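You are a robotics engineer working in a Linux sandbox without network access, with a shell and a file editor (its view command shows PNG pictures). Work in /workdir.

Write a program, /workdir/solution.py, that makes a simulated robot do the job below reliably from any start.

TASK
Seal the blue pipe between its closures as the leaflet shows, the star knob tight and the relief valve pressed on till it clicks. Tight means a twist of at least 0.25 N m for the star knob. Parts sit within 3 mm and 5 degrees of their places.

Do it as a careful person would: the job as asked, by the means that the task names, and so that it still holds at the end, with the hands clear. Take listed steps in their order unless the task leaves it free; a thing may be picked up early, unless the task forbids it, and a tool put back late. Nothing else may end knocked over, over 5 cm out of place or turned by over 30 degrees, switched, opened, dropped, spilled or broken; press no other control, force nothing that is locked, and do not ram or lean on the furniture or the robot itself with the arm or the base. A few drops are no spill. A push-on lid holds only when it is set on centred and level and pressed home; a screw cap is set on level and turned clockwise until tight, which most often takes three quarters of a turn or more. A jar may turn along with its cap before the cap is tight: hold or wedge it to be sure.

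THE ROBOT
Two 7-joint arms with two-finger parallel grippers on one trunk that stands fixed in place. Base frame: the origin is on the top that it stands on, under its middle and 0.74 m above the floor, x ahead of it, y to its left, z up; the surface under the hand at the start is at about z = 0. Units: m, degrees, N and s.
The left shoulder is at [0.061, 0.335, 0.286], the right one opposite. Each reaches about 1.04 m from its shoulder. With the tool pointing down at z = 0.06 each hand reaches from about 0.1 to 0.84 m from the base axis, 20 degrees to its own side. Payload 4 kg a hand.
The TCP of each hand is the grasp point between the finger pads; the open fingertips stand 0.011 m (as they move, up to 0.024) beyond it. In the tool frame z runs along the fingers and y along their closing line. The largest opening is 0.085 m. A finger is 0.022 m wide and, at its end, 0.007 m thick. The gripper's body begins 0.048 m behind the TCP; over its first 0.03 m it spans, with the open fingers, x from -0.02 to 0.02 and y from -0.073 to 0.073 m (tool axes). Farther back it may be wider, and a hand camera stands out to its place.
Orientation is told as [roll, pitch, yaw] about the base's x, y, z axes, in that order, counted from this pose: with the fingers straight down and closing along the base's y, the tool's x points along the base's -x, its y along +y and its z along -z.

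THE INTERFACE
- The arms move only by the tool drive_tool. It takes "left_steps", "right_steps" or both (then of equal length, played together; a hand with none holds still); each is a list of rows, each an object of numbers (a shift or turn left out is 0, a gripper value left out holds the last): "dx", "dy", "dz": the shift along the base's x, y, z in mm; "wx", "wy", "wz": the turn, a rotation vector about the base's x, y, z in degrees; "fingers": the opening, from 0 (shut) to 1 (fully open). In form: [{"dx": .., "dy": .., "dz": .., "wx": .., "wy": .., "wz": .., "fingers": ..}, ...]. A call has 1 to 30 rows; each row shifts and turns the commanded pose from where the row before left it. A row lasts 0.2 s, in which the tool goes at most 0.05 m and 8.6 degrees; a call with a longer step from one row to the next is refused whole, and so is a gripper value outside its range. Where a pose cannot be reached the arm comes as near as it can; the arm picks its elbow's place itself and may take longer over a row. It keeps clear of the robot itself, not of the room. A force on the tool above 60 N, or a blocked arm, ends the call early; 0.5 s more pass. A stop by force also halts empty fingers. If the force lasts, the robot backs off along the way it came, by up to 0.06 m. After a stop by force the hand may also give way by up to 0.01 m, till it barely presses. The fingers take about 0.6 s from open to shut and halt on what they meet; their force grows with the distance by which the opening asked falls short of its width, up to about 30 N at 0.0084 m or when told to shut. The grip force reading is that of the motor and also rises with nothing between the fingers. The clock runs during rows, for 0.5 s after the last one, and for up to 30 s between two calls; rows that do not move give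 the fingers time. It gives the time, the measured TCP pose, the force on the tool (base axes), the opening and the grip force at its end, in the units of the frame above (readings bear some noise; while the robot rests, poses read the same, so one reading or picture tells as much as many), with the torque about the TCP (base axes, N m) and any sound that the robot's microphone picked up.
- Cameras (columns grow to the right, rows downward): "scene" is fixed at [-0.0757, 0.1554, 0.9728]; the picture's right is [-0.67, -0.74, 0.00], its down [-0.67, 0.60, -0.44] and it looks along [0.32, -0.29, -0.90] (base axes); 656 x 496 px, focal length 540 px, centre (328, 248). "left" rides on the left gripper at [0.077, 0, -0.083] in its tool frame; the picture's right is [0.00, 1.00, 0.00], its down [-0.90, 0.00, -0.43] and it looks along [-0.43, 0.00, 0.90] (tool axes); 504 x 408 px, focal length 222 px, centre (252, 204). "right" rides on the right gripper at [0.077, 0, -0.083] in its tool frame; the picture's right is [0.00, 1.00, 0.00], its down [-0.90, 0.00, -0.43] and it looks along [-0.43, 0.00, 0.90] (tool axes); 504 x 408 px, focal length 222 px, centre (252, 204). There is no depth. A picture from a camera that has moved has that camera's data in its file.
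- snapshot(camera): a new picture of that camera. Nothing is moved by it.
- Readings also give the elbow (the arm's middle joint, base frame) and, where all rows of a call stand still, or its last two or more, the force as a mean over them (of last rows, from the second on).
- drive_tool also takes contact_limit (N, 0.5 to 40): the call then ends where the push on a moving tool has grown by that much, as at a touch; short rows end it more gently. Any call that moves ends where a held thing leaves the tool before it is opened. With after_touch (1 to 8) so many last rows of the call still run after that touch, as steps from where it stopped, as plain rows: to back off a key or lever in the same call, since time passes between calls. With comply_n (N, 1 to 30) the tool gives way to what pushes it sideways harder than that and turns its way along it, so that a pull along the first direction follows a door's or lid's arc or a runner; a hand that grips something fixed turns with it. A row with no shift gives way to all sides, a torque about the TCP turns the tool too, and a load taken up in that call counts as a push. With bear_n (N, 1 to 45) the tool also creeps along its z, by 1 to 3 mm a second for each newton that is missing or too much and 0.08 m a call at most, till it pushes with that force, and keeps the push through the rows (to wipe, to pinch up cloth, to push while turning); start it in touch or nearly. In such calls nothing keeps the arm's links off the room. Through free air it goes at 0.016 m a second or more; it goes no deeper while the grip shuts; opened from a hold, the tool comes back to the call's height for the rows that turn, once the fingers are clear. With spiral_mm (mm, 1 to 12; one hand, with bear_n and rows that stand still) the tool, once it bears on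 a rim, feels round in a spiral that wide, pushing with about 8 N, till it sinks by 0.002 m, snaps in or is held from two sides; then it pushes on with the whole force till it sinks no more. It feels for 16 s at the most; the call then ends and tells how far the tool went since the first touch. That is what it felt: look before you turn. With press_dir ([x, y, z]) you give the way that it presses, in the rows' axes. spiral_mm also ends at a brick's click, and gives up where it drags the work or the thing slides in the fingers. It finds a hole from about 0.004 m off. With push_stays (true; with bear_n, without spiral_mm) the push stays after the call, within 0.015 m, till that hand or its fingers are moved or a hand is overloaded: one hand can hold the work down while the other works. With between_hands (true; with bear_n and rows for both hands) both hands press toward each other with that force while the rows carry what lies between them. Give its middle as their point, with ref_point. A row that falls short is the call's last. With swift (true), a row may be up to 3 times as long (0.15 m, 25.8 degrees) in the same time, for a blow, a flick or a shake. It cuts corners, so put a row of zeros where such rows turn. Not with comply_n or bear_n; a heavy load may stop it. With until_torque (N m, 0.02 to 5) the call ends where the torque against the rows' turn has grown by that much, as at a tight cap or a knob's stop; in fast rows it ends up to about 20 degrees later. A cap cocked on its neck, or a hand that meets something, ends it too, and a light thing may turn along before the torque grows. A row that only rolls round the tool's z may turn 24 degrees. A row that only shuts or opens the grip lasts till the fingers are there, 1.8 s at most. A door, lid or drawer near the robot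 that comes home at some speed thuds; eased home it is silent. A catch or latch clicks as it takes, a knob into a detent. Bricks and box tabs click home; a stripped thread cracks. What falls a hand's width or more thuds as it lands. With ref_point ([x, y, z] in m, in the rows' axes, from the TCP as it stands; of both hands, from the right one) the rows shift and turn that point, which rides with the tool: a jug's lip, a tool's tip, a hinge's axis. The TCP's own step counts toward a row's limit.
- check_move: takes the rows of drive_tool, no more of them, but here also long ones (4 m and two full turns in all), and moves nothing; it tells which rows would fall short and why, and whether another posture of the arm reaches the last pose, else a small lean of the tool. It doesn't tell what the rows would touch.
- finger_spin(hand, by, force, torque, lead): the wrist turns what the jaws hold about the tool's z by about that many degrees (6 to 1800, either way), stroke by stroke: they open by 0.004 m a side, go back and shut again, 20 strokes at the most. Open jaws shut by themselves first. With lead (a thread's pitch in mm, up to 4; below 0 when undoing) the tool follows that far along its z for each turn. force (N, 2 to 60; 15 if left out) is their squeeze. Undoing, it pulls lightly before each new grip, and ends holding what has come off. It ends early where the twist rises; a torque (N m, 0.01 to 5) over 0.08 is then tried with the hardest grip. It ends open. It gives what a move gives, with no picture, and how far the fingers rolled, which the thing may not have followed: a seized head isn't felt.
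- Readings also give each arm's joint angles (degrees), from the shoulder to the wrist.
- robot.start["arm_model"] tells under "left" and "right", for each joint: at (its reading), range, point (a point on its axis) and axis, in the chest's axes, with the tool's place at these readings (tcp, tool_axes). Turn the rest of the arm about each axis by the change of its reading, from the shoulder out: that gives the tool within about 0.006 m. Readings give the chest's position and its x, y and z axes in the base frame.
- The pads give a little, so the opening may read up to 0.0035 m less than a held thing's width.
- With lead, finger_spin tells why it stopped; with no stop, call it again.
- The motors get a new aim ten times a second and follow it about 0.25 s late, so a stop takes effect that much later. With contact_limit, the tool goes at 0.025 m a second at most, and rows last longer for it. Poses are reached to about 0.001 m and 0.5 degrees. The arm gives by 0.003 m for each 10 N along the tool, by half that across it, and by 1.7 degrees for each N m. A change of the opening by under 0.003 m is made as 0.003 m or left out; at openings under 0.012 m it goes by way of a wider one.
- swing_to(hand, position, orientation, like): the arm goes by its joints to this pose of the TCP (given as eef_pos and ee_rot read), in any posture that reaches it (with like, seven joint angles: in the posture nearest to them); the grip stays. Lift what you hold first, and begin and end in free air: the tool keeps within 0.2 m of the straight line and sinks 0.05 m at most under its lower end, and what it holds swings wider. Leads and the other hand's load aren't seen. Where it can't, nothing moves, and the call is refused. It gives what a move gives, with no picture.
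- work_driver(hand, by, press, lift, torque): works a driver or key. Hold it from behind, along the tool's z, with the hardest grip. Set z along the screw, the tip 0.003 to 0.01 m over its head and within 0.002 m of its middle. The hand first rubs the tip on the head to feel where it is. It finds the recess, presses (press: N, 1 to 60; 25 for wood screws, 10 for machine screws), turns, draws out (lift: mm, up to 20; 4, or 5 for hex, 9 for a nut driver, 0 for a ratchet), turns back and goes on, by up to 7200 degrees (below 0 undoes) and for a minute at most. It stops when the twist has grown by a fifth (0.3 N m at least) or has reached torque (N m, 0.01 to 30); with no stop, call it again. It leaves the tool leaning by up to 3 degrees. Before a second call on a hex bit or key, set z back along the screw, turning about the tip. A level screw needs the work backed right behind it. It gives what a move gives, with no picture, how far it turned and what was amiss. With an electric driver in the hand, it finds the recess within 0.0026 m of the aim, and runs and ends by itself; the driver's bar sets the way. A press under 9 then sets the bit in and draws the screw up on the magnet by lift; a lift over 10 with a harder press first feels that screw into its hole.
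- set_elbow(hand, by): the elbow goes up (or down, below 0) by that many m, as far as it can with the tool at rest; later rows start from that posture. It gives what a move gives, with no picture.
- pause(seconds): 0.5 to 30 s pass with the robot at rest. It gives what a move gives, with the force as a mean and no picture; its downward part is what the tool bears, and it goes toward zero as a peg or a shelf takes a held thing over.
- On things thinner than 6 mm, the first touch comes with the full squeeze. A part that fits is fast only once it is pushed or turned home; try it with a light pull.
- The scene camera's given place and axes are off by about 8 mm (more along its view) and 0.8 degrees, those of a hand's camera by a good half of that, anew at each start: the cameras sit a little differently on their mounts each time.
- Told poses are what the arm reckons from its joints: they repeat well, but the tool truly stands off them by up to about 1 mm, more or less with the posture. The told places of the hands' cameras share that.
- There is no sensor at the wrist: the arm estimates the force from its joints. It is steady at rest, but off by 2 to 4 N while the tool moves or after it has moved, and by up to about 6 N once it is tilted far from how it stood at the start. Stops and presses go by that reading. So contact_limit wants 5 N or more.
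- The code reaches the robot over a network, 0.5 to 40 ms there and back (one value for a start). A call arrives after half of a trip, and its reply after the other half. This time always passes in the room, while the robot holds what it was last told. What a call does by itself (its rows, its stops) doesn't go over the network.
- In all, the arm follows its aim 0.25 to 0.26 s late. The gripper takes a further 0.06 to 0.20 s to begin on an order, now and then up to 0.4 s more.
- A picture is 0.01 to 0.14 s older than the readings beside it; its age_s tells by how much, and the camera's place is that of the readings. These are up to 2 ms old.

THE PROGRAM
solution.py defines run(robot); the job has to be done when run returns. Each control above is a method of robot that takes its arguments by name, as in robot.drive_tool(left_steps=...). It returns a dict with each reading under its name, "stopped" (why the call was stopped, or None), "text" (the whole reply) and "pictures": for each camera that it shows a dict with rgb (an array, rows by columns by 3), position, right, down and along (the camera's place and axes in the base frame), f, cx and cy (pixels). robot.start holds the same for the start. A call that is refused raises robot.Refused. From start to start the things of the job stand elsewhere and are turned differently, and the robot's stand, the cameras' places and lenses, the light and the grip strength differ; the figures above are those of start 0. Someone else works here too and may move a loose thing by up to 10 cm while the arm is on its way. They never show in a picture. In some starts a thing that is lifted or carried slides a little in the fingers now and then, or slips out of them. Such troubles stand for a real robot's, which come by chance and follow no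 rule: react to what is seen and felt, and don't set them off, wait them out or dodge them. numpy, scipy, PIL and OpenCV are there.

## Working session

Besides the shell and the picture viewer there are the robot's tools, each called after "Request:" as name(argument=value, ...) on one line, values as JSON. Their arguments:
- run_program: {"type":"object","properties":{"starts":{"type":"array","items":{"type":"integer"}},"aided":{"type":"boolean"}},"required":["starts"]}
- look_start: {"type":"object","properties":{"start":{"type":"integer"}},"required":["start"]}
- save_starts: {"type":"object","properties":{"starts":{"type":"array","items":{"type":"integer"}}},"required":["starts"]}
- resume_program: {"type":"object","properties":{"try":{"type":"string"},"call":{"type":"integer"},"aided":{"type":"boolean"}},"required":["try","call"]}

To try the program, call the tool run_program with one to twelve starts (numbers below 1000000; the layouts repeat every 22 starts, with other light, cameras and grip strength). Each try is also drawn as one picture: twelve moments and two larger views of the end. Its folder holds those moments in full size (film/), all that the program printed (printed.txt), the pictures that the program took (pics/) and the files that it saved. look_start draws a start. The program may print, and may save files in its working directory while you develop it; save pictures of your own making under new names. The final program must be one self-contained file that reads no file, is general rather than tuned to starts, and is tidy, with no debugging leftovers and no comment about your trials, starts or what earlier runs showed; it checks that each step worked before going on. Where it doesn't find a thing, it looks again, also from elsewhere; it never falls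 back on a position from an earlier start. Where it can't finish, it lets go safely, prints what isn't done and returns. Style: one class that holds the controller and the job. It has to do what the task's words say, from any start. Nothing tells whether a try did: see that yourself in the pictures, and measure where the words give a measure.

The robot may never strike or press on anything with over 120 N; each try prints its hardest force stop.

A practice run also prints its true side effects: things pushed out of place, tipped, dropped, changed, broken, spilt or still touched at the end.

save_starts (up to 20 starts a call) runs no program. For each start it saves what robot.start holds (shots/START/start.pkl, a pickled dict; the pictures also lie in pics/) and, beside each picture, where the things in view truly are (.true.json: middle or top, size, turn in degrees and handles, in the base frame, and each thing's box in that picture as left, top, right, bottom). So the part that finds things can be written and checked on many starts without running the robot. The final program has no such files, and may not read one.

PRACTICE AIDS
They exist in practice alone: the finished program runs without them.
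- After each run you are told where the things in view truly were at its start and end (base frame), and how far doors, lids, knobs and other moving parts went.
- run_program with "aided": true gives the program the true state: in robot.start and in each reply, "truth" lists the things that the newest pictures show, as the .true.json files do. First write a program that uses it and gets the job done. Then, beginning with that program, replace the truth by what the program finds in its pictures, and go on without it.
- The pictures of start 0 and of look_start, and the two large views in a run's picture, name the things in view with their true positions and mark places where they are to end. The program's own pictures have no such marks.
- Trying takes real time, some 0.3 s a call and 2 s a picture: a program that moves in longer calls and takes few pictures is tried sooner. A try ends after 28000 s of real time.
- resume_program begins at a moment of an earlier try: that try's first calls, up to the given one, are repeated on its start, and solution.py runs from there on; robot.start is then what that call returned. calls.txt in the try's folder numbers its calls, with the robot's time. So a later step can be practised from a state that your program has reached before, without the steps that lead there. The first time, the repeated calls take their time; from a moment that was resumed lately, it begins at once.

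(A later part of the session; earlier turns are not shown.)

View /workdir/pics/t.png

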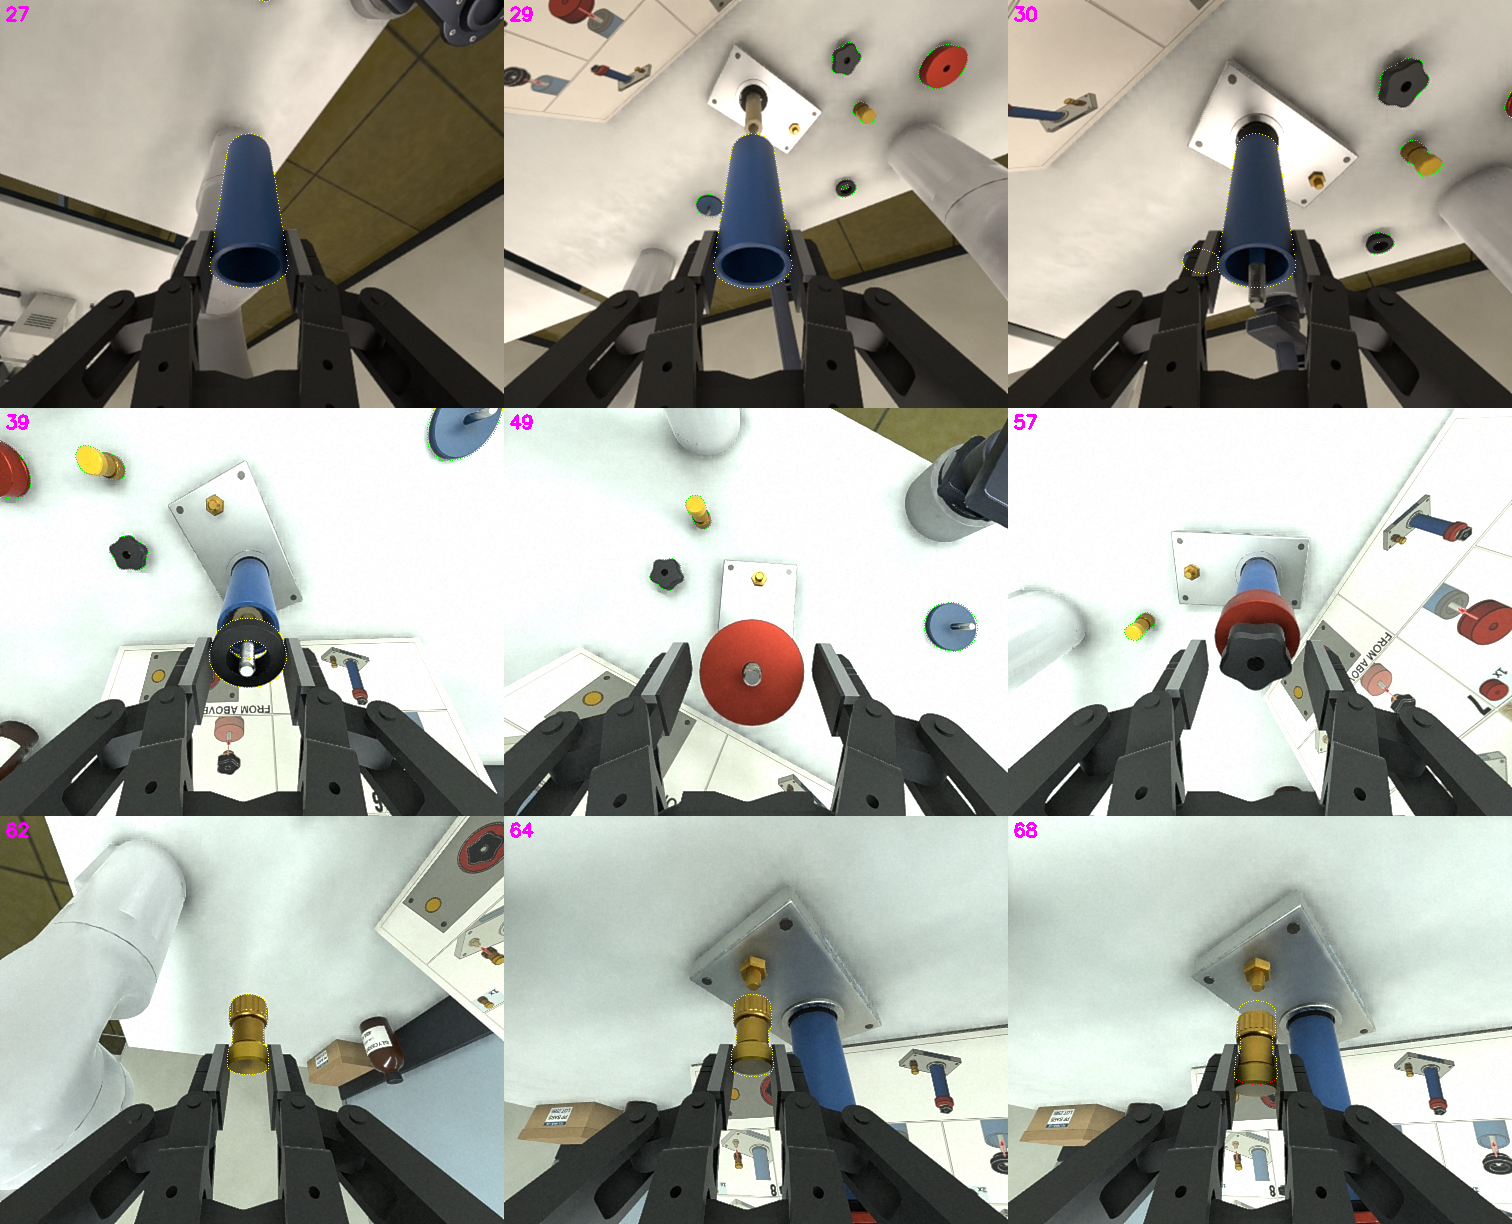

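```bash
cd /workdir; wc -l src/*.py; cat src/a_head.py
```

```text
  495 src/a_head.py
  121 src/b_robot.py
  170 src/c_see.py
  251 src/d_move.py
  273 src/e_job.py
 1310 total
"""Assembles the pipe pressure test rig in the order of its leaflet.

Parts are found by colour and measured by fitting their outlines to single pictures. The arms travel above
everything on the bench and come down only along straight lines that were checked for clearance.
Lengths are in metres, except in the tables of shapes, which are in millimetres.
"""
from itertools import product

import cv2
import numpy as np
from scipy.spatial.transform import Rotation


class Bag:
    """A record of named values."""

    def __init__(self, **values):
        vars(self).update(values)


class Setback(Exception):
    """A step did not work out and has to be begun again."""


# Geometry

UP = np.array([0.0, 0.0, 1.0])
FLAT = np.array([1.0, 1.0, 0.0])


def unit(vectors):
    return vectors / np.maximum(np.linalg.norm(vectors, axis=-1, keepdims=True), 1e-12)


def turned(yaw, pitch=0.0, roll=0.0):
    return Rotation.from_euler("xyz", np.stack(np.broadcast_arrays(roll, pitch, yaw), -1), degrees=True).as_matrix()


def heading(vector):
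    return np.degrees(np.arctan2(vector[1], vector[0]))


def angle_between(one, other):
    return np.degrees(np.arccos(np.clip(one @ other, -1, 1)))


def levelled(axis, rotation):
    """The rotation nearest to this one that points the axis straight up."""
    normal = np.cross(rotation @ axis, UP)
    return Rotation.from_rotvec(unit(normal) * angle_between(rotation @ axis, UP), degrees=True).as_matrix() @ rotation


def from_segment(points, start, end):
    span = np.subtract(end, start) + 1e-9
    share = np.clip(((points - start) * span).sum(-1) / (span * span).sum(-1), 0, 1)
    return np.linalg.norm(points - start - share[..., None] * span, axis=-1)


def lathe(*profile, x=0.0, y=0.0, sides=36):
    """Corners of a convex turned shape, from (radius, height) pairs."""
    angles = np.pi / 2 + np.arange(sides) * 2 * np.pi / sides
    return np.vstack([np.c_[x + r * np.cos(angles), y + r * np.sin(angles), np.full(sides, z)]
                      for r, z in profile]) / 1000


def block(xs, ys, zs):
    return np.stack(np.meshgrid(xs, ys, zs), -1).reshape(-1, 3) / 1000


def body(colour, *pieces, kind="solid"):
    """Convex pieces whose joint outline shows in pictures; other kinds are a "bore" and single "edges"."""
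    return Bag(colour=colour, pieces=pieces, kind=kind)


def drum(centre, axis, radius, length):
    """The signed distance from a cylinder, as a function of points."""
    def distance(points):
        along = (points - centre) @ axis
        across = np.sqrt(np.maximum(((points - centre) ** 2).sum(-1) - along ** 2, 0)) - radius
        along = np.abs(along) - length / 2
        return np.hypot(np.maximum(along, 0), np.maximum(across, 0)) + np.minimum(np.maximum(along, across), 0)
    return distance


def wedge(pose, faces):
    """The signed distance from a convex solid with faces (nx, ny, nz, offset), as a function of points."""
    faces = np.array(faces, float)
    return lambda points: ((points - pose.centre) @ (pose.turn @ faces[:, :3].T) - faces[:, 3]).max(-1)


# The robot

HANDS = ("left", "right")
OTHER = {"left": "right", "right": "left"}
WITHOUT_PADS, WITH_PADS = slice(38), slice(52)
FINGERS_DOWN = np.diag([-1.0, 1.0, -1.0])
FULL_OPENING = 0.085
PAD_HALF_WIDTH = 0.011
LEVERS = np.array([0.5, 0.55, 0.4, 0.45, 0.25, 0.3, 0.08])
TRUNK = [((0, 0, 0), (0, 0, 0.02), 0.06), ((-0.09, 0, 0.09), (0.055, 0, 0.09), 0.036),
         ((0, 0, 0.1), (-0.165, 0, 0.71), 0.03), ((-0.13, -0.07, 0.82), (-0.13, 0.07, 0.82), 0.09)]
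OPEN_FINGER = np.reshape([
    (-10.73, 42.6, -23.99, -10.67, 42.6, 4.99), (-5.44, 42.6, 10.9, 5.75, 42.6, 10.88),
    (10.42, 42.56, 8.31, 9.91, 48.82, 9.19), (7.06, 55.92, -4.81, 7.03, 56, -21.31),
    (10.72, 25.1, -53.58, 10.35, 33.68, -43.54), (10.38, 8.45, -48.41, 10.27, 14.87, -48.35),
    (10.39, 1.34, -50.16, 10.37, 6.84, -48.67), (10.56, 15.25, -49.05, 10.47, 15.28, -50.49),
    (8.15, 16.93, -50.02, 7.84, 20.6, -51.7), (7.4, 60.95, -31.31, 7.39, 66.32, -33.28),
    (8.52, 20.55, -52.23, 8.25, 22.91, -54.25)], (-1, 2, 3)) / 1000
OPEN_JAWS = body("dark", *OPEN_FINGER, *OPEN_FINGER[:, ::-1] * (1, -1, 1), kind="edges")


def pointing(yaw, tilt, roll=0.0):
    return turned(yaw, tilt, roll) @ FINGERS_DOWN


def fingertip(width):
    """How far the fingers reach beyond the TCP at this opening."""
    return 0.011 + 0.92 * (np.sqrt(0.0572 ** 2 - (width / 2 - 0.0047) ** 2) - 0.0429)


def hand_balls(width):
    """Balls (x, y, z, radius) that fill the hand in the tool frame: those of the pads, and all others."""
    tip, half = fingertip(width), width / 2
    pad = [(x, half + 0.0035, tip - back, 0.0045) for x in (-0.007, 0.007) for back in (0.004, 0.016, 0.03)]
    pad += [(0, half + 0.007, tip - 0.024, 0.008)]
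    side = [(0, half + 0.012, tip - 0.046, 0.016), (0, half + 0.016, tip - 0.064, 0.018), (0, 0.046, -0.075, 0.02),
            (0, 0.014, -0.068, 0.02), (0.05, 0.024, -0.172, 0.026), (-0.043, 0.008, -0.091, 0.016),
            (-0.043, 0.008, -0.107, 0.016)]
    middle = [(0.082, 0, -0.096, 0.02), (0.055, 0, -0.112, 0.012), (0.022, 0, -0.105, 0.017),
              (-0.022, 0, -0.105, 0.017), (0, 0, -0.122, 0.042), (0, 0, -0.16, 0.043), (0, 0, -0.2, 0.043),
              (0, 0, -0.24, 0.043), (0, 0, -0.275, 0.048), (0, 0, -0.31, 0.054)]
    mirror = (1, -1, 1, 1)
    return np.vstack([pad, np.multiply(pad, mirror)]), np.vstack([side, np.multiply(side, mirror), middle])


def hand_pieces(width):
    """Convex pieces of the hand, in the tool frame, that stand in its own camera's picture."""
    tip, half = 1000 * fingertip(width), 500 * width
    pad = block((-11, 11), (half, half + 13), (tip - 38, tip))
    link = np.vstack([block((-14, 14), (half, half + 26), tip - 40), block((-19, 19), (12, 66), -66)])
    return [pad, link, pad * (1, -1, 1), link * (1, -1, 1), block((-20, 20), (-45, 45), (-70, -50))]


# The things of the job

def part(name, colour, radius, length, *pieces, bore=(), pitches=(0, 90), usual=1, spins=(0,), count=1, alike=False):
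    """A round part about its z axis. It rests at one of the pitches, mostly the first; alike ends may be swapped."""
    bodies = [body(colour, *pieces)] + [body(colour, *bore, kind="bore")] * bool(bore)
    return Bag(name=name, colour=colour, radius=radius / 1000, length=length / 1000, bodies=bodies,
               corners=np.vstack(pieces), pitches=pitches, usual=usual, spins=spins, count=count, alike=alike)


SEAL = part("seal", "black", 20, 16, lathe((20, -8), (20, 0)), lathe((15.7, 0), (15.7, 6), (14, 8)),
            bore=(lathe((11.7, -8)), lathe((12, 8))), pitches=(0, 180, 90), usual=2, count=2)
CORE = part("filler core", "cream", 10.5, 114, lathe((10.5, -57), (10.5, 56), (9.5, 57)), alike=True)
PIPE = part("pipe", "blue", 20, 120, lathe((20, -60), (20, 60)), alike=True)
CLOSURE = part("top closure", "red", 26, 20, lathe((26, -10), (26, 9), (25, 10)))
KNOB = part("star knob", "black", 19, 23, lathe((16.2, 0.5), (16.2, 11.5)), lathe((7, -11.5), (7, 0.5)),
            *(lathe((8, 0.5), (8, 11.5), x=11.2, sides=16) @ turned(72 * lobe) for lobe in range(5)),
            pitches=(0, 180, 90), spins=(0, 24, 48))
VALVE = part("relief valve", "brass", 11, 40, lathe((11, -20), (11, -6.5)), lathe((8.7, -10), (8.7, 14)),
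             lathe((10.7, 10.5), (10.7, 20)), pitches=(0, 90, 180), usual=2)
PEG = part("peg", "blue", 30, 8, lathe((30, -4), (30, 4)), pitches=(0,))
PARTS = (SEAL, PEG, CORE, PIPE, CLOSURE, KNOB, VALVE)

ROD = Bag(x=-0.022, radius=0.004, top=0.187)
NIPPLE = Bag(x=0.058, radius=0.01, top=0.04)
PLATE_TOP = 0.02
PLATE_FACES = [(1, 0, 0, 0.08), (-1, 0, 0, 0.08), (0, 1, 0, 0.045), (0, -1, 0, 0.045), (0, 0, 1, PLATE_TOP)]
PLATE_HOLES = [(x, y) for x in (-70, 70) for y in (-35, 35)]
PLATE_BODIES = [body("black", *(lathe((4, 20), x=x, y=y, sides=16) for x, y in PLATE_HOLES)),
                body(None, block((-79.5, 79.5), (-44.5, 44.5), 19))]
NIPPLE_BODY = body("brass", lathe((10, 20), (10, 26), x=58, sides=6), lathe((5, 26), (5, 38), (3.5, 40), x=58))
PLATE_MARKS = [("brass", lathe((0, 28), x=58, sides=1)[0], lathe((22, 28), x=58, sides=8))] + [
    ("black", lathe((0, 20), x=x, y=y, sides=1)[0], lathe((7.5, 20), x=x, y=y, sides=8)) for x, y in PLATE_HOLES]

LEAFLET_LEAN = turned(0, 0, 60)
LEAFLET_FACES = [(1, 0, 0, 0.21), (-1, 0, 0, 0.21), (0, 1, 0, 0.193), (*LEAFLET_LEAN[:, 2], 0), (0, 0, 1, 0.265)]
LEAFLET_SHEET = block(np.linspace(-210, 210, 8), np.linspace(0, 305, 6), 0) @ LEAFLET_LEAN.T
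LEAFLET_MARKS = [(colour, LEAFLET_LEAN @ (x, y, 0) / 1000, lathe((ring, 0), x=x, y=y, sides=8) @ LEAFLET_LEAN.T)
                 for colour, x, y, ring in [
                     ("red", -51, 138, 26), ("red", 50, 105, 26), ("red", -11, 172, 16), ("red", -109, 70, 18),
                     ("blue", -109, 42, 22), ("blue", 148, 232, 22), ("blue", 120, 140, 28), ("blue", -154, 104, 24),
                     ("brass", 147, 42, 18), ("brass", 155, 140, 18), ("black", -154, 140, 22),
                     ("black", 50, 141, 20), ("black", -51, 226, 24), ("black", -113, 172, 16),
                     ("black", 92, 172, 16), ("black", -11, 262, 16), ("black", -155, 199, 24),
                     ("black", 85, 42, 28)]]
SHELVED_FACES = [(0, -1, 0, 0.15), (0, 0, 1, 0.18)]
CLUTTER, CRUISE = 0.205, 0.235
TIGHTENING_TORQUE = 0.45
SLANTS = (0, -15, 15, -30, 30, -38, 38, -45, 45, -55, 55)


def task(name, kind, post, foot, width, low, deep=0, proud=0, flipped=False, force=10, slants=SLANTS):
    """A step of the leaflet.

    The part's foot ends at this height, and stands proud of it until it is turned or pressed home. It is held where
    it has this width, the fingers at least this low above its foot and this deep past its axis.
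    """
    return Bag(name=name, kind=kind, post=post, foot=foot / 1000, rest=(foot + proud) / 1000, width=width / 1000,
               low=low / 1000, deep=deep / 1000, turn=turned(0, 180 * flipped), force=force, slants=slants,
               squeeze=(width - 7) / 1000 if kind is SEAL else 0)


STEPS = [task("lower seal", SEAL, ROD, foot=20, width=31.4, low=8.5),
         task("filler core", CORE, ROD, foot=20, width=21, low=98, deep=8),
         task("pipe", PIPE, ROD, foot=28, width=40, low=100, deep=8),
         task("upper seal", SEAL, ROD, foot=140, width=40, low=9.5, flipped=True),
         task("top closure", CLOSURE, ROD, foot=152, width=52, low=5),
         task("star knob", KNOB, ROD, foot=172, width=36, low=10, proud=7, force=6, slants=(0,)),
         task("relief valve", VALVE, NIPPLE, foot=26, width=21.4, low=26, proud=6)]


def holds(step, top, slant):
    """Ways to hold a part whose top points this way so that the tool has this slant once the part is upright.

    Each is the part's pose in the tool frame and the tool's rotations at which it can be taken so.
    """
    kind, tip, upright = step.kind, fingertip(step.width), pointing(0, slant)
    if top[2] > 0.5:
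        anchor = np.array([0 if step.deep else -0.008 * np.clip(slant / 20, -1, 1), 0, tip - step.deep])
        lowest = min(upright[2] @ (x, 0, tip) for x in (-PAD_HALF_WIDTH, PAD_HALF_WIDTH))
        height = step.low + upright[2] @ anchor - lowest
        rotations = pointing(np.arange(0, 360, 15), slant)
    elif top[2] > -0.5 and abs(slant) > 30:
        tilt = slant - 90 * np.sign(slant)
        sine, cosine = np.sin(np.radians(abs(tilt))), np.cos(np.radians(tilt))
        anchor = np.array([0, 0, tip - min((kind.radius - 0.002 - PAD_HALF_WIDTH * sine) / cosine, 0.008)])
        height = max(kind.length - 0.014, kind.length / 2)
        rotations = pointing([heading(top) + 180 * (slant > 0)], tilt)
    else:
        return []
    return [(Bag(centre=anchor + (kind.length / 2 - height) * upright[2], turn=upright.T @ step.turn), rotations)]


# Pictures

TINTS = {"red": (1.0, 0.26), "blue": (-0.3, -0.32), "cream": (0.09, 0.23), "brass": (0.23, 0.7)}
BLOB_LEVELS = {"blue": (0.25, 0.55), "cream": (0.5,), "red": (0.4,), "brass": (0.55,), "black": (0.85, 1.3, 1.8)}
BALL = unit(block((-1, 0, 1), (-1, 0, 1), (-1, 0, 1))) * 1.05


def balanced(rgb):
    """The picture scaled so that the bench top is about (1, 1, 1)."""
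    rgb = rgb.astype(np.float32) + 4
    some = rgb[::4, ::4].reshape(-1, 3)
    some = some[some.mean(1) >= np.median(some.mean(1))]
    tints, cast = np.log(some / some.mean(1, keepdims=True)), np.zeros(3)
    for spread in (0.2, 0.1, 0.05, 0.05):
        weights = np.exp(-((tints - cast) ** 2).sum(1) / spread ** 2) + 1e-12
        cast = weights @ tints / weights.sum()
    white = np.exp(cast) * np.average(some.mean(1), weights=weights)
    return cv2.GaussianBlur(rgb / white.astype(np.float32), (0, 0), 0.6)


def likeness(rgb, colour):
    logs = np.log(rgb)
    tint = logs[..., :2] - logs[..., 1:]
    if colour in ("dark", "black"):
        return -logs.mean(-1) / 0.6 - 2 * np.linalg.norm(tint, axis=-1) * (colour == "black")
    typical = np.array(TINTS[colour], np.float32)
    typical /= typical @ typical
    share, aside = tint @ typical, np.abs(tint[..., 0] * typical[1] - tint[..., 1] * typical[0])
    return np.clip(np.minimum(share - aside, 3 - share), 0, 1)


def project(view, points):
    local = (points - view.origin) @ view.axes.T
    return (local[..., :2] / np.maximum(local[..., 2:], 1e-3) * view.focal + view.middle).clip(-9000, 9000)


def at_height(view, pixel, height):
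    ray = np.append((pixel - view.middle) / view.focal, 1) @ view.axes
    return view.origin + ray * (height - view.origin[2]) / min(ray[2], -0.02)


def sample(image, pixels, mode=cv2.INTER_LINEAR):
    flat = pixels.reshape(len(pixels), -1, 2).astype(np.float32)
    values = cv2.remap(image, flat, None, mode, borderMode=cv2.BORDER_REPLICATE)
    return values.reshape(pixels.shape[:-1] + image.shape[2:])


def cover(view, pieces, farthest=np.inf):
    """Notes that these convex pieces hide whatever lies beyond them."""
    for corners in pieces:
        distance = min(np.linalg.norm(corners - view.origin, axis=1).max(), farthest)
        corners = corners[(corners - view.origin) @ view.axes[2] > 0.008]
        if len(corners) > 2:
            polygon = cv2.convexHull(np.rint(project(view, corners)).astype(np.int32))
            (left, top), (right, bottom) = polygon.min((0, 1)).clip(0), (polygon.max((0, 1)) + 1).clip(0)
            window = view.cover[top:bottom, left:right]
            if window.size:
                shade = cv2.fillConvexPoly(window.copy(), polygon - np.int32([left, top]), float(distance))
                np.minimum(window, shade, out=window)


def visible(view, points):
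    pixels = project(view, points)
    inside = np.all((pixels > 2) & (pixels < np.array(view.cover.shape[::-1]) - 3), -1)
    return inside & (np.linalg.norm(points - view.origin, axis=-1) <= sample(view.cover, pixels, cv2.INTER_NEAREST))


def blobs(view, colour, free):
    """Convex outlines of the patches of one colour."""
    for level in BLOB_LEVELS[colour]:
        mask = ((view.like[colour] > level) & free).astype(np.uint8)
        for line in cv2.findContours(mask, cv2.RETR_LIST, cv2.CHAIN_APPROX_SIMPLE)[0]:
            if cv2.contourArea(line, True) < -8:
                yield cv2.convexHull(np.vstack([line + shift for shift in 0.45 * BALL[:, :2]]).astype(np.float32))


def centroid(polygon):
    moments = cv2.moments(polygon)
    return np.array([moments["m10"], moments["m01"]]) / max(moments["m00"], 1e-9)


def outline(view, shape, centre, turn):
    """Points on the outline of a body in space, and the outward direction at each in the picture."""
    rings = []
    for piece in shape.pieces:
        corners = centre + piece @ turn.T
        if shape.kind != "edges":
            order = cv2.convexHull(project(view, corners).astype(np.float32), returnPoints=False)[:, 0]
            corners = corners[np.append(order, order[0])]
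        pixels = project(view, corners)
        sides = np.diff(pixels, axis=0)
        normals = unit(sides[:, ::-1] * (1, -1))
        ends = np.append(0, np.cumsum(np.linalg.norm(sides, axis=1)))
        count = 12 if shape.kind == "edges" else int(np.clip(ends[-1] / 2.5, 8, 120))
        stops = (np.arange(count) + 0.5) / count * ends[-1]
        rings.append(Bag(points=np.stack([np.interp(stops, ends, values) for values in corners.T], 1),
                         outward=normals[np.searchsorted(ends, stops).clip(1, len(normals)) - 1],
                         normals=normals, offsets=(pixels[:-1] * normals).sum(1)))
    points, outward = np.vstack([ring.points for ring in rings]), np.vstack([ring.outward for ring in rings])
    owner = np.repeat(np.arange(len(rings)), [len(ring.points) for ring in rings])
    keep, pixels = np.ones(len(points), bool), project(view, points)
    for number, ring in enumerate(rings if shape.kind != "edges" else ()):
        inside = (pixels @ ring.normals.T - ring.offsets).max(1) < 0
        keep &= (owner == number) | (inside == (shape.kind == "bore"))
    return points[keep], outward[keep] * (-1 if shape.kind == "bore" else 1)


def edges(view, colour, pixels, normals, reach):
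    """How far along each normal the colour ends, and how clearly it does."""
    steps = np.arange(-reach - 2, reach + 2.1, 0.5)
    rays = pixels[:, None] + normals[:, None] * steps[:, None]
    sideways = 0.7 * normals[:, None, ::-1] * (1, -1)
    rgb = (sample(view.rgb, rays + sideways) + sample(view.rgb, rays - sideways)) / 2
    slope = np.linalg.norm(rgb[:, 2:] - rgb[:, :-2], axis=2)
    if colour is None:
        drop = np.clip(slope[:, 3:-3] / rgb[:, 4:-4].mean(2) / 0.12, 0, 1)
    else:
        like = likeness(rgb, colour)
        drop = np.clip(like[:, :-8] - like[:, 8:], 0, 1)
    rows = np.arange(len(pixels))[:, None]
    best = (slope[:, 3:-3] * drop * np.exp(-(steps[4:-4] / reach) ** 2 / 2)).argmax(1)[:, None]
    near = best + np.arange(7)
    peak = np.maximum(slope[rows, near] - 0.6 * slope[rows, near].max(1, keepdims=True), 0) + 1e-9
    return (peak * steps[near + 1]).sum(1) / peak.sum(1), np.clip(2 * drop[rows, best][:, 0] - 0.4, 0, 1)


def fit(view, bodies, centre, turn, spread, frame=np.eye(3), reaches=(5, 3, 2)):
    """Moves the bodies until their outline lies on the picture's edges.

    The spread tells how far they may be expected to shift along (m) and turn about (rad) the frame's axes.
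    A seventh unknown takes up the blur that makes dark things look thinner.
    """
    prior = np.eye(7) / 0.4
    prior[:6, :6] = np.kron(np.eye(2), frame.T) / np.maximum(spread, 1e-6)[:, None]
    prior, moved = prior.T @ prior, np.zeros(7)
    for reach in reaches:
        rows, total = [], 0
        for shape in bodies:
            points, normals = outline(view, shape, centre, turn)
            total += len(points)
            shown = visible(view, points) if len(points) else np.zeros(0, bool)
            if shown.any():
                points, normals = points[shown], normals[shown]
                pixels, depth = project(view, points), (points - view.origin) @ view.axes[2:].T
                rate = np.c_[normals * view.focal, -((pixels - view.middle) * normals).sum(1)] @ view.axes / depth
                gaps, trust = edges(view, shape.colour, pixels, normals, reach)
                rows.append(np.c_[rate, np.cross(points - centre, rate), np.ones(len(rate)), gaps - moved[6], trust])
        if not rows:
            return Bag(centre=centre, turn=turn, quality=0.0, shown=0.0)
        rows, step = np.vstack(rows), np.zeros(7)
        rates, gaps, trust = rows[:, :7], rows[:, 7], rows[:, 8]
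        for scale in reach * np.array([1, 0.5, 0.3, 0.3]):
            weighted = rates.T * trust / (1 + ((gaps - rates @ step) / scale) ** 2)
            step = np.linalg.solve(weighted @ rates + prior, weighted @ gaps - prior @ moved)
        moved += step
        centre, turn = centre + step[:3], Rotation.from_rotvec(step[3:6]).as_matrix() @ turn
    agreement = trust * np.exp(-((gaps - rates @ step) / 0.9) ** 2)
    return Bag(centre=centre, turn=turn, quality=agreement.sum() / (len(gaps) + 2), shown=len(gaps) / total)


def spotted(view, marks, centres, yaws):
    """For each pose on the bench, how many of the marks stand out from the ring around them."""
    turns, score = turned(yaws), np.zeros(len(yaws))
    for colour, middle, ring in marks:
        points = centres[:, None] + np.vstack([middle, ring]) @ turns.transpose(0, 2, 1)
        like = sample(view.like[colour], project(view, points))
        contrast = like[:, 0] - np.sort(like[:, 1:], 1)[:, -3]
        score += np.where(visible(view, points[:, 0]), np.clip(2 * contrast, 0, 1.2) - 0.2, 0)
    return score


def match(view, marks, random):
    """The best pose on the bench for a pattern of marks, taking each coloured patch for one of them."""
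    best, yaws = Bag(score=0.0), np.arange(0.0, 360.0, 2.0)
    for colour in {mark[0] for mark in marks} & {"red", "brass"}:
        for blob in blobs(view, colour, view.cover > 0):
            for middle in (mark[1] for mark in marks if mark[0] == colour):
                spot = at_height(view, centroid(blob), middle[2])
                if np.linalg.norm(spot) < 1.2:
                    centres = spot - turned(yaws) @ middle
                    scores = spotted(view, marks, centres, yaws)
                    if scores.max() > best.score:
                        best = Bag(score=scores.max(), centre=centres[scores.argmax()], yaw=yaws[scores.argmax()])
    if best.score > 0:
        size = np.mean([np.linalg.norm(ring - middle, axis=1).mean() for _, middle, ring in marks])
        centres = best.centre + 0.25 * size * random.normal(size=(600, 3)) * FLAT
        yaws = best.yaw + 100 * size * random.normal(size=600)
        scores = spotted(view, marks, centres, yaws)
        top = np.argsort(-scores)[:12]
        best = Bag(score=scores.max(), centre=centres[top].mean(0), turn=turned(yaws[top].mean()))
    return best


def resting(view, kind, blob, turn, floor=0.0):
    """The part put on the bench so that it covers the patch, and how well it does."""
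    corners = kind.corners @ turn.T
    pixel = aim = centroid(blob)
    for _ in range(2):
        centre = at_height(view, pixel, floor - corners[:, 2].min())
        polygon = cv2.convexHull(project(view, centre + corners).astype(np.float32))
        pixel = pixel + aim - centroid(polygon)
    shared = cv2.intersectConvexConvex(blob, polygon)[0]
    overlap = shared / (cv2.contourArea(blob) + cv2.contourArea(polygon) - shared)
    return Bag(kind=kind, centre=centre, turn=turn, overlap=overlap)


def rests(view, kind, blob):
    """The ways in which a part may rest to make this patch."""
    if kind is CORE:
        guess = resting(view, kind, blob, np.eye(3), PEG.length)
        around = project(view, guess.centre * FLAT + lathe((21, 8), sides=12))
        if np.median(sample(view.like[PEG.colour], around)) > 0.2:
            return [guess]
    guesses = []
    for pitch in kind.pitches if resting(view, kind, blob, np.eye(3)).overlap > 0.15 else ():
        yaws = kind.spins
        if pitch == 90:
            yaw = max(range(0, 180, 15), key=lambda a: resting(view, kind, blob, turned(a, 90)).overlap)
            yaws = [yaw] if kind.alike else [yaw, yaw + 180]
        guesses += [resting(view, kind, blob, turned(yaw, pitch)) for yaw in yaws]
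    return guesses


def uncertainty(view, point):
    sight = point - view.origin
    return view.doubt * (sight @ sight) / max(-sight[2], 0.01)


def measure(view, thing):
    """Fits a resting part to the picture. A part that has fallen over is believed less readily."""
    kind, pitch = thing.kind, round(angle_between(thing.turn[:, 2], UP) / 90) * 90
    spin = 0.3 if pitch == 90 or kind is KNOB else 0
    found = fit(view, kind.bodies, thing.centre, thing.turn, [0.01, 0.01, 0, 0, 0, spin])
    found.kind, found.error = kind, uncertainty(view, found.centre) / max(found.shown, 0.1) ** 2
    found.credit = found.quality * found.shown ** 0.5 - 0.12 * (pitch not in kind.pitches[:kind.usual])
    return found


def same_rest(one, other):
    agreement = one.turn[:, 2] @ other.turn[:, 2]
    return one.kind is other.kind and (abs(agreement) if one.kind.alike else agreement) > 0.8


def same_spot(one, other):
    reach = one.error + other.error + one.kind.radius
    return one.kind.colour == other.kind.colour and np.linalg.norm(one.centre - other.centre) < min(reach, 0.06)


def recognise(view, blob, kinds, known):
    """The part that explains a patch best. The lead that it has over its rivals is handed on between pictures."""
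    guesses = [guess for kind in kinds for guess in rests(view, kind, blob)]
    least = max([0.62] + [guess.overlap - 0.15 for guess in guesses])
    found = [measure(view, guess) for guess in guesses if guess.overlap >= least]
    for thing in found:
        thing.lead = thing.credit + max((old.lead for old in known if same_spot(old, thing) and same_rest(old, thing)),
                                        default=0)
    best = max(found, key=lambda thing: thing.lead, default=None)
    if best:
        best.lead = min([0.15] + [best.lead - rival.lead for rival in found if not same_rest(rival, best)])
    return best
```

```bash
cd /workdir; cat src/b_robot.py src/c_see.py
```

```text
class PipeTestJob:
    """Controls both arms and does the job."""

    def __init__(self, robot):
        self.robot, self.state = robot, robot.start
        self.random = np.random.default_rng(0)
        self.arms = {hand: self.read_arm(hand) for hand in HANDS}
        self.mounts = {hand: Bag(pictures=[]) for hand in HANDS}
        self.plate = self.leaflet = self.wall = self.held = None
        self.loose, self.seated, self.viewpoints = [], [], []
        centres, radii = (np.concatenate(both) for both in zip(*map(self.body_of, HANDS)))
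        ways = turned(np.arange(0, 360, 30))[:, :, 0]
        extents = (centres @ ways.T + radii[:, None]).max(0).clip(0.3) + 0.04
        self.first_room = wedge(Bag(centre=0, turn=np.eye(3)), np.c_[ways, extents])
        self.search_around = (self.position("left") + self.position("right")) / 4

    # Readings and kinematics

    def position(self, hand):
        return np.array(self.state[hand + "_eef_pos"])

    def rotation(self, hand):
        roll, pitch, yaw = self.state[hand + "_ee_rot"]
        return pointing(yaw, pitch, roll)

    def joints(self, hand):
        return np.radians(self.state[hand + "_joint angles"])

    def width(self, hand):
        return self.state[hand + "_grip_width"]

    def read_arm(self, hand):
        model, chest = self.state["arm_model"][hand], np.array(self.state["chest position"])
        arm = Bag(at=np.radians(model["at"]), points=model["point"] + chest, axes=unit(np.array(model["axis"])),
                  tcp=model["tcp"] + chest, tool=Rotation.from_matrix(np.transpose(model["tool_axes"])).as_matrix())
        arm.low, arm.high = np.radians(model["range"]).T
        arm.cross = np.cross(np.eye(3), arm.axes[:, None])
        tcp, tool, points, axes = (x[0] for x in self.forward(arm, np.zeros((1, 7))))
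        arm.shoulder = np.append(points[0, :2], points[1, 2])
        arm.lengths = np.diff([*points[1::2, 2], tcp[2]])
        arm.signs, arm.upright = np.sign(axes.sum(1)), tool
        return arm

    @staticmethod
    def forward(arm, joints):
        """TCP, tool axes, joint points and joint axes for each row of joint angles."""
        turn, shift = np.tile(np.eye(3), (len(joints), 1, 1)), np.zeros((len(joints), 3))
        points, axes = [], []
        for i, angle in enumerate((joints - arm.at).T[:, :, None, None]):
            points.append(turn @ arm.points[i] + shift)
            axes.append(turn @ arm.axes[i])
            cross = arm.cross[i]
            turn = turn @ (np.eye(3) + np.sin(angle) * cross + (1 - np.cos(angle)) * (cross @ cross))
            shift = points[-1] - turn @ arm.points[i]
        return turn @ arm.tcp + shift, turn @ arm.tool, np.stack(points, 1), np.stack(axes, 1)

    def converge(self, arm, joints, position, rotation, rounds):
        """The nearest joint angles that reach the poses, and the room left to the limits (below 0: not reached)."""
        for step in range(rounds + 1):
            tcp, tool, points, axes = self.forward(arm, joints)
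            error = np.hstack([position - tcp, np.cross(tool, rotation, axis=-2).sum(-1) / 2])
            if step < rounds:
                rates = np.concatenate([np.cross(axes, tcp[:, None] - points), axes], 2)
                normal = rates.transpose(0, 2, 1) @ rates + 2e-5 * np.eye(6)
                joints = joints + np.clip((rates @ np.linalg.solve(normal, error[..., None]))[..., 0], -0.3, 0.3)
        room = np.minimum(joints - arm.low, arm.high - joints).min(1)
        return joints, np.where(np.linalg.norm(error, axis=1) < 1e-3, room, -1.0)

    def postures(self, arm, position, rotation, swivels=(0, -25, 25)):
        """Elbow-up solutions for the poses, and the index of the pose that each belongs to."""
        def euler(matrix, flip):
            sign = np.where(flip, -1.0, 1.0)
            return [np.arctan2(sign * matrix[:, 1, 2], sign * matrix[:, 0, 2]),
                    sign * np.arccos(np.clip(matrix[:, 2, 2], -1, 1)),
                    np.arctan2(sign * matrix[:, 2, 1], -sign * matrix[:, 2, 0])]

        upper, fore, hand = arm.lengths
        index, swivel, flip = (x.ravel() for x in np.meshgrid(np.arange(len(position)), np.radians(swivels), [0, 1]))
        reach = position[index] - hand * rotation[index, :, 2] - arm.shoulder
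        span, along = np.linalg.norm(reach, axis=1, keepdims=True), unit(reach)
        cosine = np.clip((upper ** 2 + span ** 2 - fore ** 2) / (2 * upper * span), -1, 1)
        above = unit(UP - along * along[:, 2:])
        outward = np.cos(swivel)[:, None] * above + np.sin(swivel)[:, None] * np.cross(along, above)
        first = cosine * along + np.sqrt(1 - cosine ** 2) * outward
        second, hinge = unit(reach - upper * first), np.cross(outward, along)
        shoulder, elbow = (np.stack([np.cross(hinge, link), hinge, link], 2) for link in (first, second))
        wrist = elbow.transpose(0, 2, 1) @ rotation[index] @ arm.upright.T
        bend = np.arccos(np.clip((first * second).sum(1), -1, 1))
        joints = arm.signs * np.stack([*euler(shoulder, shoulder[:, 2, 0] > 0), bend, *euler(wrist, flip)], 1)
        near = (bend > 0.3) & (np.abs(joints[:, 4]) < 2.4) & np.all((joints > arm.low) & (joints < arm.high), 1)
        index = index[near]
        joints, room = self.converge(arm, joints[near], position[index], rotation[index], 3)
        return joints[room > 0.06], index[room > 0.06]

    def track(self, arm, joints, shift):
        """The joint angles along a straight shift of the tool, and the least room to the limits on the way."""
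        position, rotation = self.forward(arm, joints)[:2]
        count = int(np.linalg.norm(shift, axis=-1).max(initial=0) / 0.025) + 1
        path, room = [joints], np.ones(len(joints))
        for step in range(1, count + 1):
            joints, left = self.converge(arm, joints, position + shift * step / count, rotation, 2)
            smooth = (np.abs(joints - path[-1]).max(1) < 0.35) & (joints[:, 3] > 0.3)
            room = np.minimum(room, np.where(smooth, left, -1))
            path.append(joints)
        return np.stack(path, 1), room

    def balls(self, hand, joints, width):
        """Balls that fill the upper arm (7), the forearm (7), the hand (24), its pads (14) and what it holds."""
        tcp, tool, points, _ = self.forward(self.arms[hand], joints)
        local = np.vstack(hand_balls(width)[::-1])
        if self.held and self.held.hand == hand:
            kind = self.held.kind
            along = np.linspace(-1, 1, 5)[:, None] * max(kind.length / 2 - kind.radius / 2, 0)
            local = np.vstack([local, np.c_[self.held.centre + along * self.held.turn[:, 2], [kind.radius] * 5]])
        share = np.linspace(0, 1, 8)[:-1, None]
        shoulder, elbow, wrist = (points[:, i, None] for i in (1, 3, 5))
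        centres = np.concatenate([elbow + share * (shoulder - elbow), wrist + (1 - share) * (elbow - wrist),
                                  tcp[:, None] + local[:, :3] @ tool.transpose(0, 2, 1)], 1)
        return centres, np.concatenate([np.full(7, 0.055), [0.06], np.full(6, 0.046), local[:, 3]])

    # Seeing

    def calibrate(self, hand, view):
        """Finds the hand camera's pose in the tool frame from where the open jaws show in its pictures."""
        tool, mount = self.rotation(hand), self.mounts[hand]
        told = Bag(**{**vars(view), "origin": (view.origin - self.position(hand)) @ tool, "axes": view.axes @ tool})
        if not mount.pictures:
            mount.origin, mount.axes = told.origin, told.axes
        if self.width(hand) < FULL_OPENING - 0.001 or len(mount.pictures) > 7:
            return
        mount.pictures.append(view.rgb)
        told.rgb = np.mean(mount.pictures, 0)
        points, normals = (x[::2] for x in outline(told, OPEN_JAWS, np.zeros(3), np.eye(3)))
        shifts = block(*[np.arange(-14, 14.1, 1.4)] * 3)
        pixels = project(told, shifts[:, None] + points)
        dark = cv2.GaussianBlur(likeness(told.rgb, "dark"), (0, 0), 1.2)
        drops = (sample(dark, pixels - 1.5 * normals) - sample(dark, pixels + 1.5 * normals)).clip(0, 1).sum(1)
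        starts = [shifts[number] for number in np.argsort(-drops)[:5]]
        jaws = max((fit(told, [OPEN_JAWS], start, np.eye(3), [0.01] * 6, reaches=(5, 3, 2, 2))
                    for start in starts), key=lambda found: found.quality * found.shown)
        mount.origin, mount.axes = (told.origin - jaws.centre) @ jaws.turn, told.axes @ jaws.turn
        mount.q = jaws.quality

    def develop(self, camera, picture):
        """A picture with its corrected camera, its colours and the places where the robot stands in the way."""
        view = Bag(origin=np.array(picture["position"]), focal=picture["f"], rgb=balanced(picture["rgb"]), doubt=0.02,
                   axes=np.array([picture["right"], picture["down"], picture["along"]]),
                   middle=np.array([picture["cx"], picture["cy"]]) - 0.5)
        view.like = {colour: likeness(view.rgb, colour) for colour in BLOB_LEVELS}
        view.cover = np.full(view.rgb.shape[:2], np.inf, np.float32)
        if camera in HANDS:
            self.calibrate(camera, view)
            tcp, tool, mount = self.position(camera), self.rotation(camera), self.mounts[camera]
            view.origin, view.axes, view.doubt = tcp + tool @ mount.origin, mount.axes @ tool.T, 0.004
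            cover(view, [tcp + piece @ tool.T for piece in hand_pieces(self.width(camera))], 0)
        balls = [(np.add(start, share * np.subtract(end, start)), radius)
                 for start, end, radius in TRUNK for share in np.linspace(0, 1, 16)]
        for hand, arm in self.arms.items():
            centres, radii = self.balls(hand, self.joints(hand)[None], self.width(hand))
            balls += list(zip(centres[0], radii))[:14 if hand == camera else None]
            balls += [(arm.shoulder * (1, 1, share), 0.05) for share in np.linspace(0, 1, 8)]
        cover(view, [np.maximum(centre + radius * BALL, (-9, -9, 0)) for centre, radius in balls])
        return view

    def look(self, camera, picture=None):
        """Takes a picture and brings what is known of the bench up to date."""
        view = self.develop(camera, picture or self.robot.snapshot(camera=camera)["pictures"][camera])
        self.notice_leaflet(view)
        if self.leaflet:
            cover(view, [self.leaflet.centre + LEAFLET_SHEET @ self.leaflet.turn.T])
            self.notice_wall(view)
        if self.held and self.held.hand == camera:
            self.notice_held(view)
        self.notice_plate(view)
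        self.notice_parts(view)
        return view

    def notice_leaflet(self, view):
        if self.leaflet and self.leaflet.error < 0.006:
            return
        found = match(view, LEAFLET_MARKS, self.random)
        if found.score > 4:
            found.error = uncertainty(view, found.centre) + 0.03 / found.score
            if not self.leaflet or found.error < self.leaflet.error:
                self.leaflet = found

    def notice_wall(self, view):
        """Gathers evidence for the line behind the leaflet where the bench top meets the wall's dark rail."""
        if not self.wall:
            yaws, depths = (x.ravel() for x in np.meshgrid(np.arange(-25, 25.1, 1), np.arange(0.18, 0.42, 0.006)))
            turns = self.leaflet.turn @ turned(yaws)
            self.wall = Bag(turns=turns, feet=self.leaflet.centre + depths[:, None] * turns[:, :, 1], views=0,
                            scores=-10 * depths - np.abs(yaws) / 10)
        wall = self.wall
        if wall.views < 10:
            line = wall.feet[:, None] + np.linspace(-0.9, 0.9, 91)[:, None] * wall.turns[:, None, :, 0]
            for gap in (0.008, 0.022):
                bench, rail = (line + side * gap * wall.turns[:, None, :, 1] for side in (-1, 1))
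                rises = np.diff([sample(view.like["black"], project(view, x)) for x in (bench, rail)], axis=0)[0]
                wall.scores += ((rises - 0.5).clip(0, 1) * visible(view, bench) * visible(view, rail)).sum(1)
            wall.centre, wall.turn = wall.feet[wall.scores.argmax()], wall.turns[wall.scores.argmax()]
            wall.views += 1

    def rig_pieces(self):
        """Convex pieces of the rod and of the parts that are already in their places."""
        pieces = [self.plate.centre + lathe((5, 20), (5, 187), x=1000 * ROD.x, sides=8) @ self.plate.turn.T]
        for step in self.seated:
            place = self.place(step)
            pieces.append(place.centre + 1.04 * step.kind.corners @ place.turn.T)
        return pieces

    def notice_plate(self, view):
        stacked = max([PLATE_TOP] + [step.foot + step.kind.length for step in self.seated if step.post is ROD])
        rod = body(None, lathe((4, min(1000 * stacked + 6, 183)), (4, 184), (3, 187), x=1000 * ROD.x))
        bodies, guesses = PLATE_BODIES + [NIPPLE_BODY, rod], []
        if self.plate:
            cover(view, self.rig_pieces())
            guesses.append(fit(view, bodies, self.plate.centre, self.plate.turn, [0.005, 0.005, 0, 0, 0, 0.05]))
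        if not guesses or guesses[0].quality < 0.45:
            marked = match(view, PLATE_MARKS, self.random)
            if marked.score > 1.4:
                guesses.append(fit(view, bodies, marked.centre, marked.turn, [0.01, 0.01, 0, 0, 0, 0.1]))
        view.plate = max(guesses, key=lambda guess: guess.quality * guess.shown ** 0.5, default=None)
        view.guesses = guesses
        if view.plate and view.plate.quality * view.plate.shown ** 0.5 > 0.36:
            view.plate.error = uncertainty(view, view.plate.centre) / view.plate.shown
            if self.supersedes(view.plate, self.plate):
                self.plate = view.plate
        else:
            view.plate = None

    @staticmethod
    def supersedes(new, old):
        """Whether a new sighting is about as exact as the old one, or shows that the thing was moved."""
        if not old or new.error < max(1.3 * old.error, 0.002):
            return True
        return np.linalg.norm(new.centre - old.centre) > 2 * new.error

    def on_bench(self, point):
        """Whether a loose part can stand there."""
        if min(np.linalg.norm((point - arm.shoulder) * FLAT) for arm in self.arms.values()) > 0.85:
            return False
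        if self.wall and not -0.95 < (point - self.wall.centre) @ self.wall.turn[:, 1] < -0.02:
            return False
        return not self.plate or wedge(self.plate, PLATE_FACES[:4])(point) > 0

    def missing(self, kind):
        """How many parts of this kind must still be somewhere on the bench."""
        return kind.count - sum(step.kind is kind for step in self.seated) - bool(self.held and self.held.kind is kind)

    def notice_parts(self, view):
        """Recognises the coloured patches, and follows or forgets the parts that no patch accounts for."""
        found, free = [], ~np.isfinite(view.cover)
        for colour in BLOB_LEVELS:
            kinds = [kind for kind in PARTS if kind.colour == colour and self.missing(kind)]
            for blob in blobs(view, colour, free) if kinds else ():
                middle = centroid(blob).tolist()
                if not any(cv2.pointPolygonTest(thing.blob, middle, False) > 0 for thing in found
                           if thing.kind.colour == colour or thing.kind is PIPE):
                    thing = recognise(view, blob, kinds, self.loose)
                    if thing and thing.credit > 0.5 and self.on_bench(thing.centre):
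                        thing.blob = blob
                        found.append(thing)
        view.found = list(found)
        cover(view, [thing.centre + thing.kind.corners @ thing.turn.T for thing in found if thing.kind.alike])
        kept = []
        for old in self.loose:
            new = next((thing for thing in found if same_spot(old, thing)), None)
            if not new:
                new = measure(view, old)
                new.lead = old.lead
                if new.credit < 0.4:
                    if new.quality > 0.3 or new.shown < 0.7 or new.error > max(2 * old.error, 0.008):
                        kept.append(old)
                    continue
                found.append(new)
            if not self.supersedes(new, old):
                found = [thing for thing in found if thing is not new]
                kept.append(old)
        for thing in found:
            thing.view = view
        self.loose = []
        for thing in sorted(found + kept, key=lambda thing: 10 * thing.error - thing.credit):
            if self.missing(thing.kind) and not any(same_spot(thing, other) for other in self.loose):
                self.loose.append(thing)

    def believed(self, kind):
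        """The most credible sightings of a kind of part, no more than there can be."""
        return [thing for thing in self.loose if thing.kind is kind][:self.missing(kind)]
```

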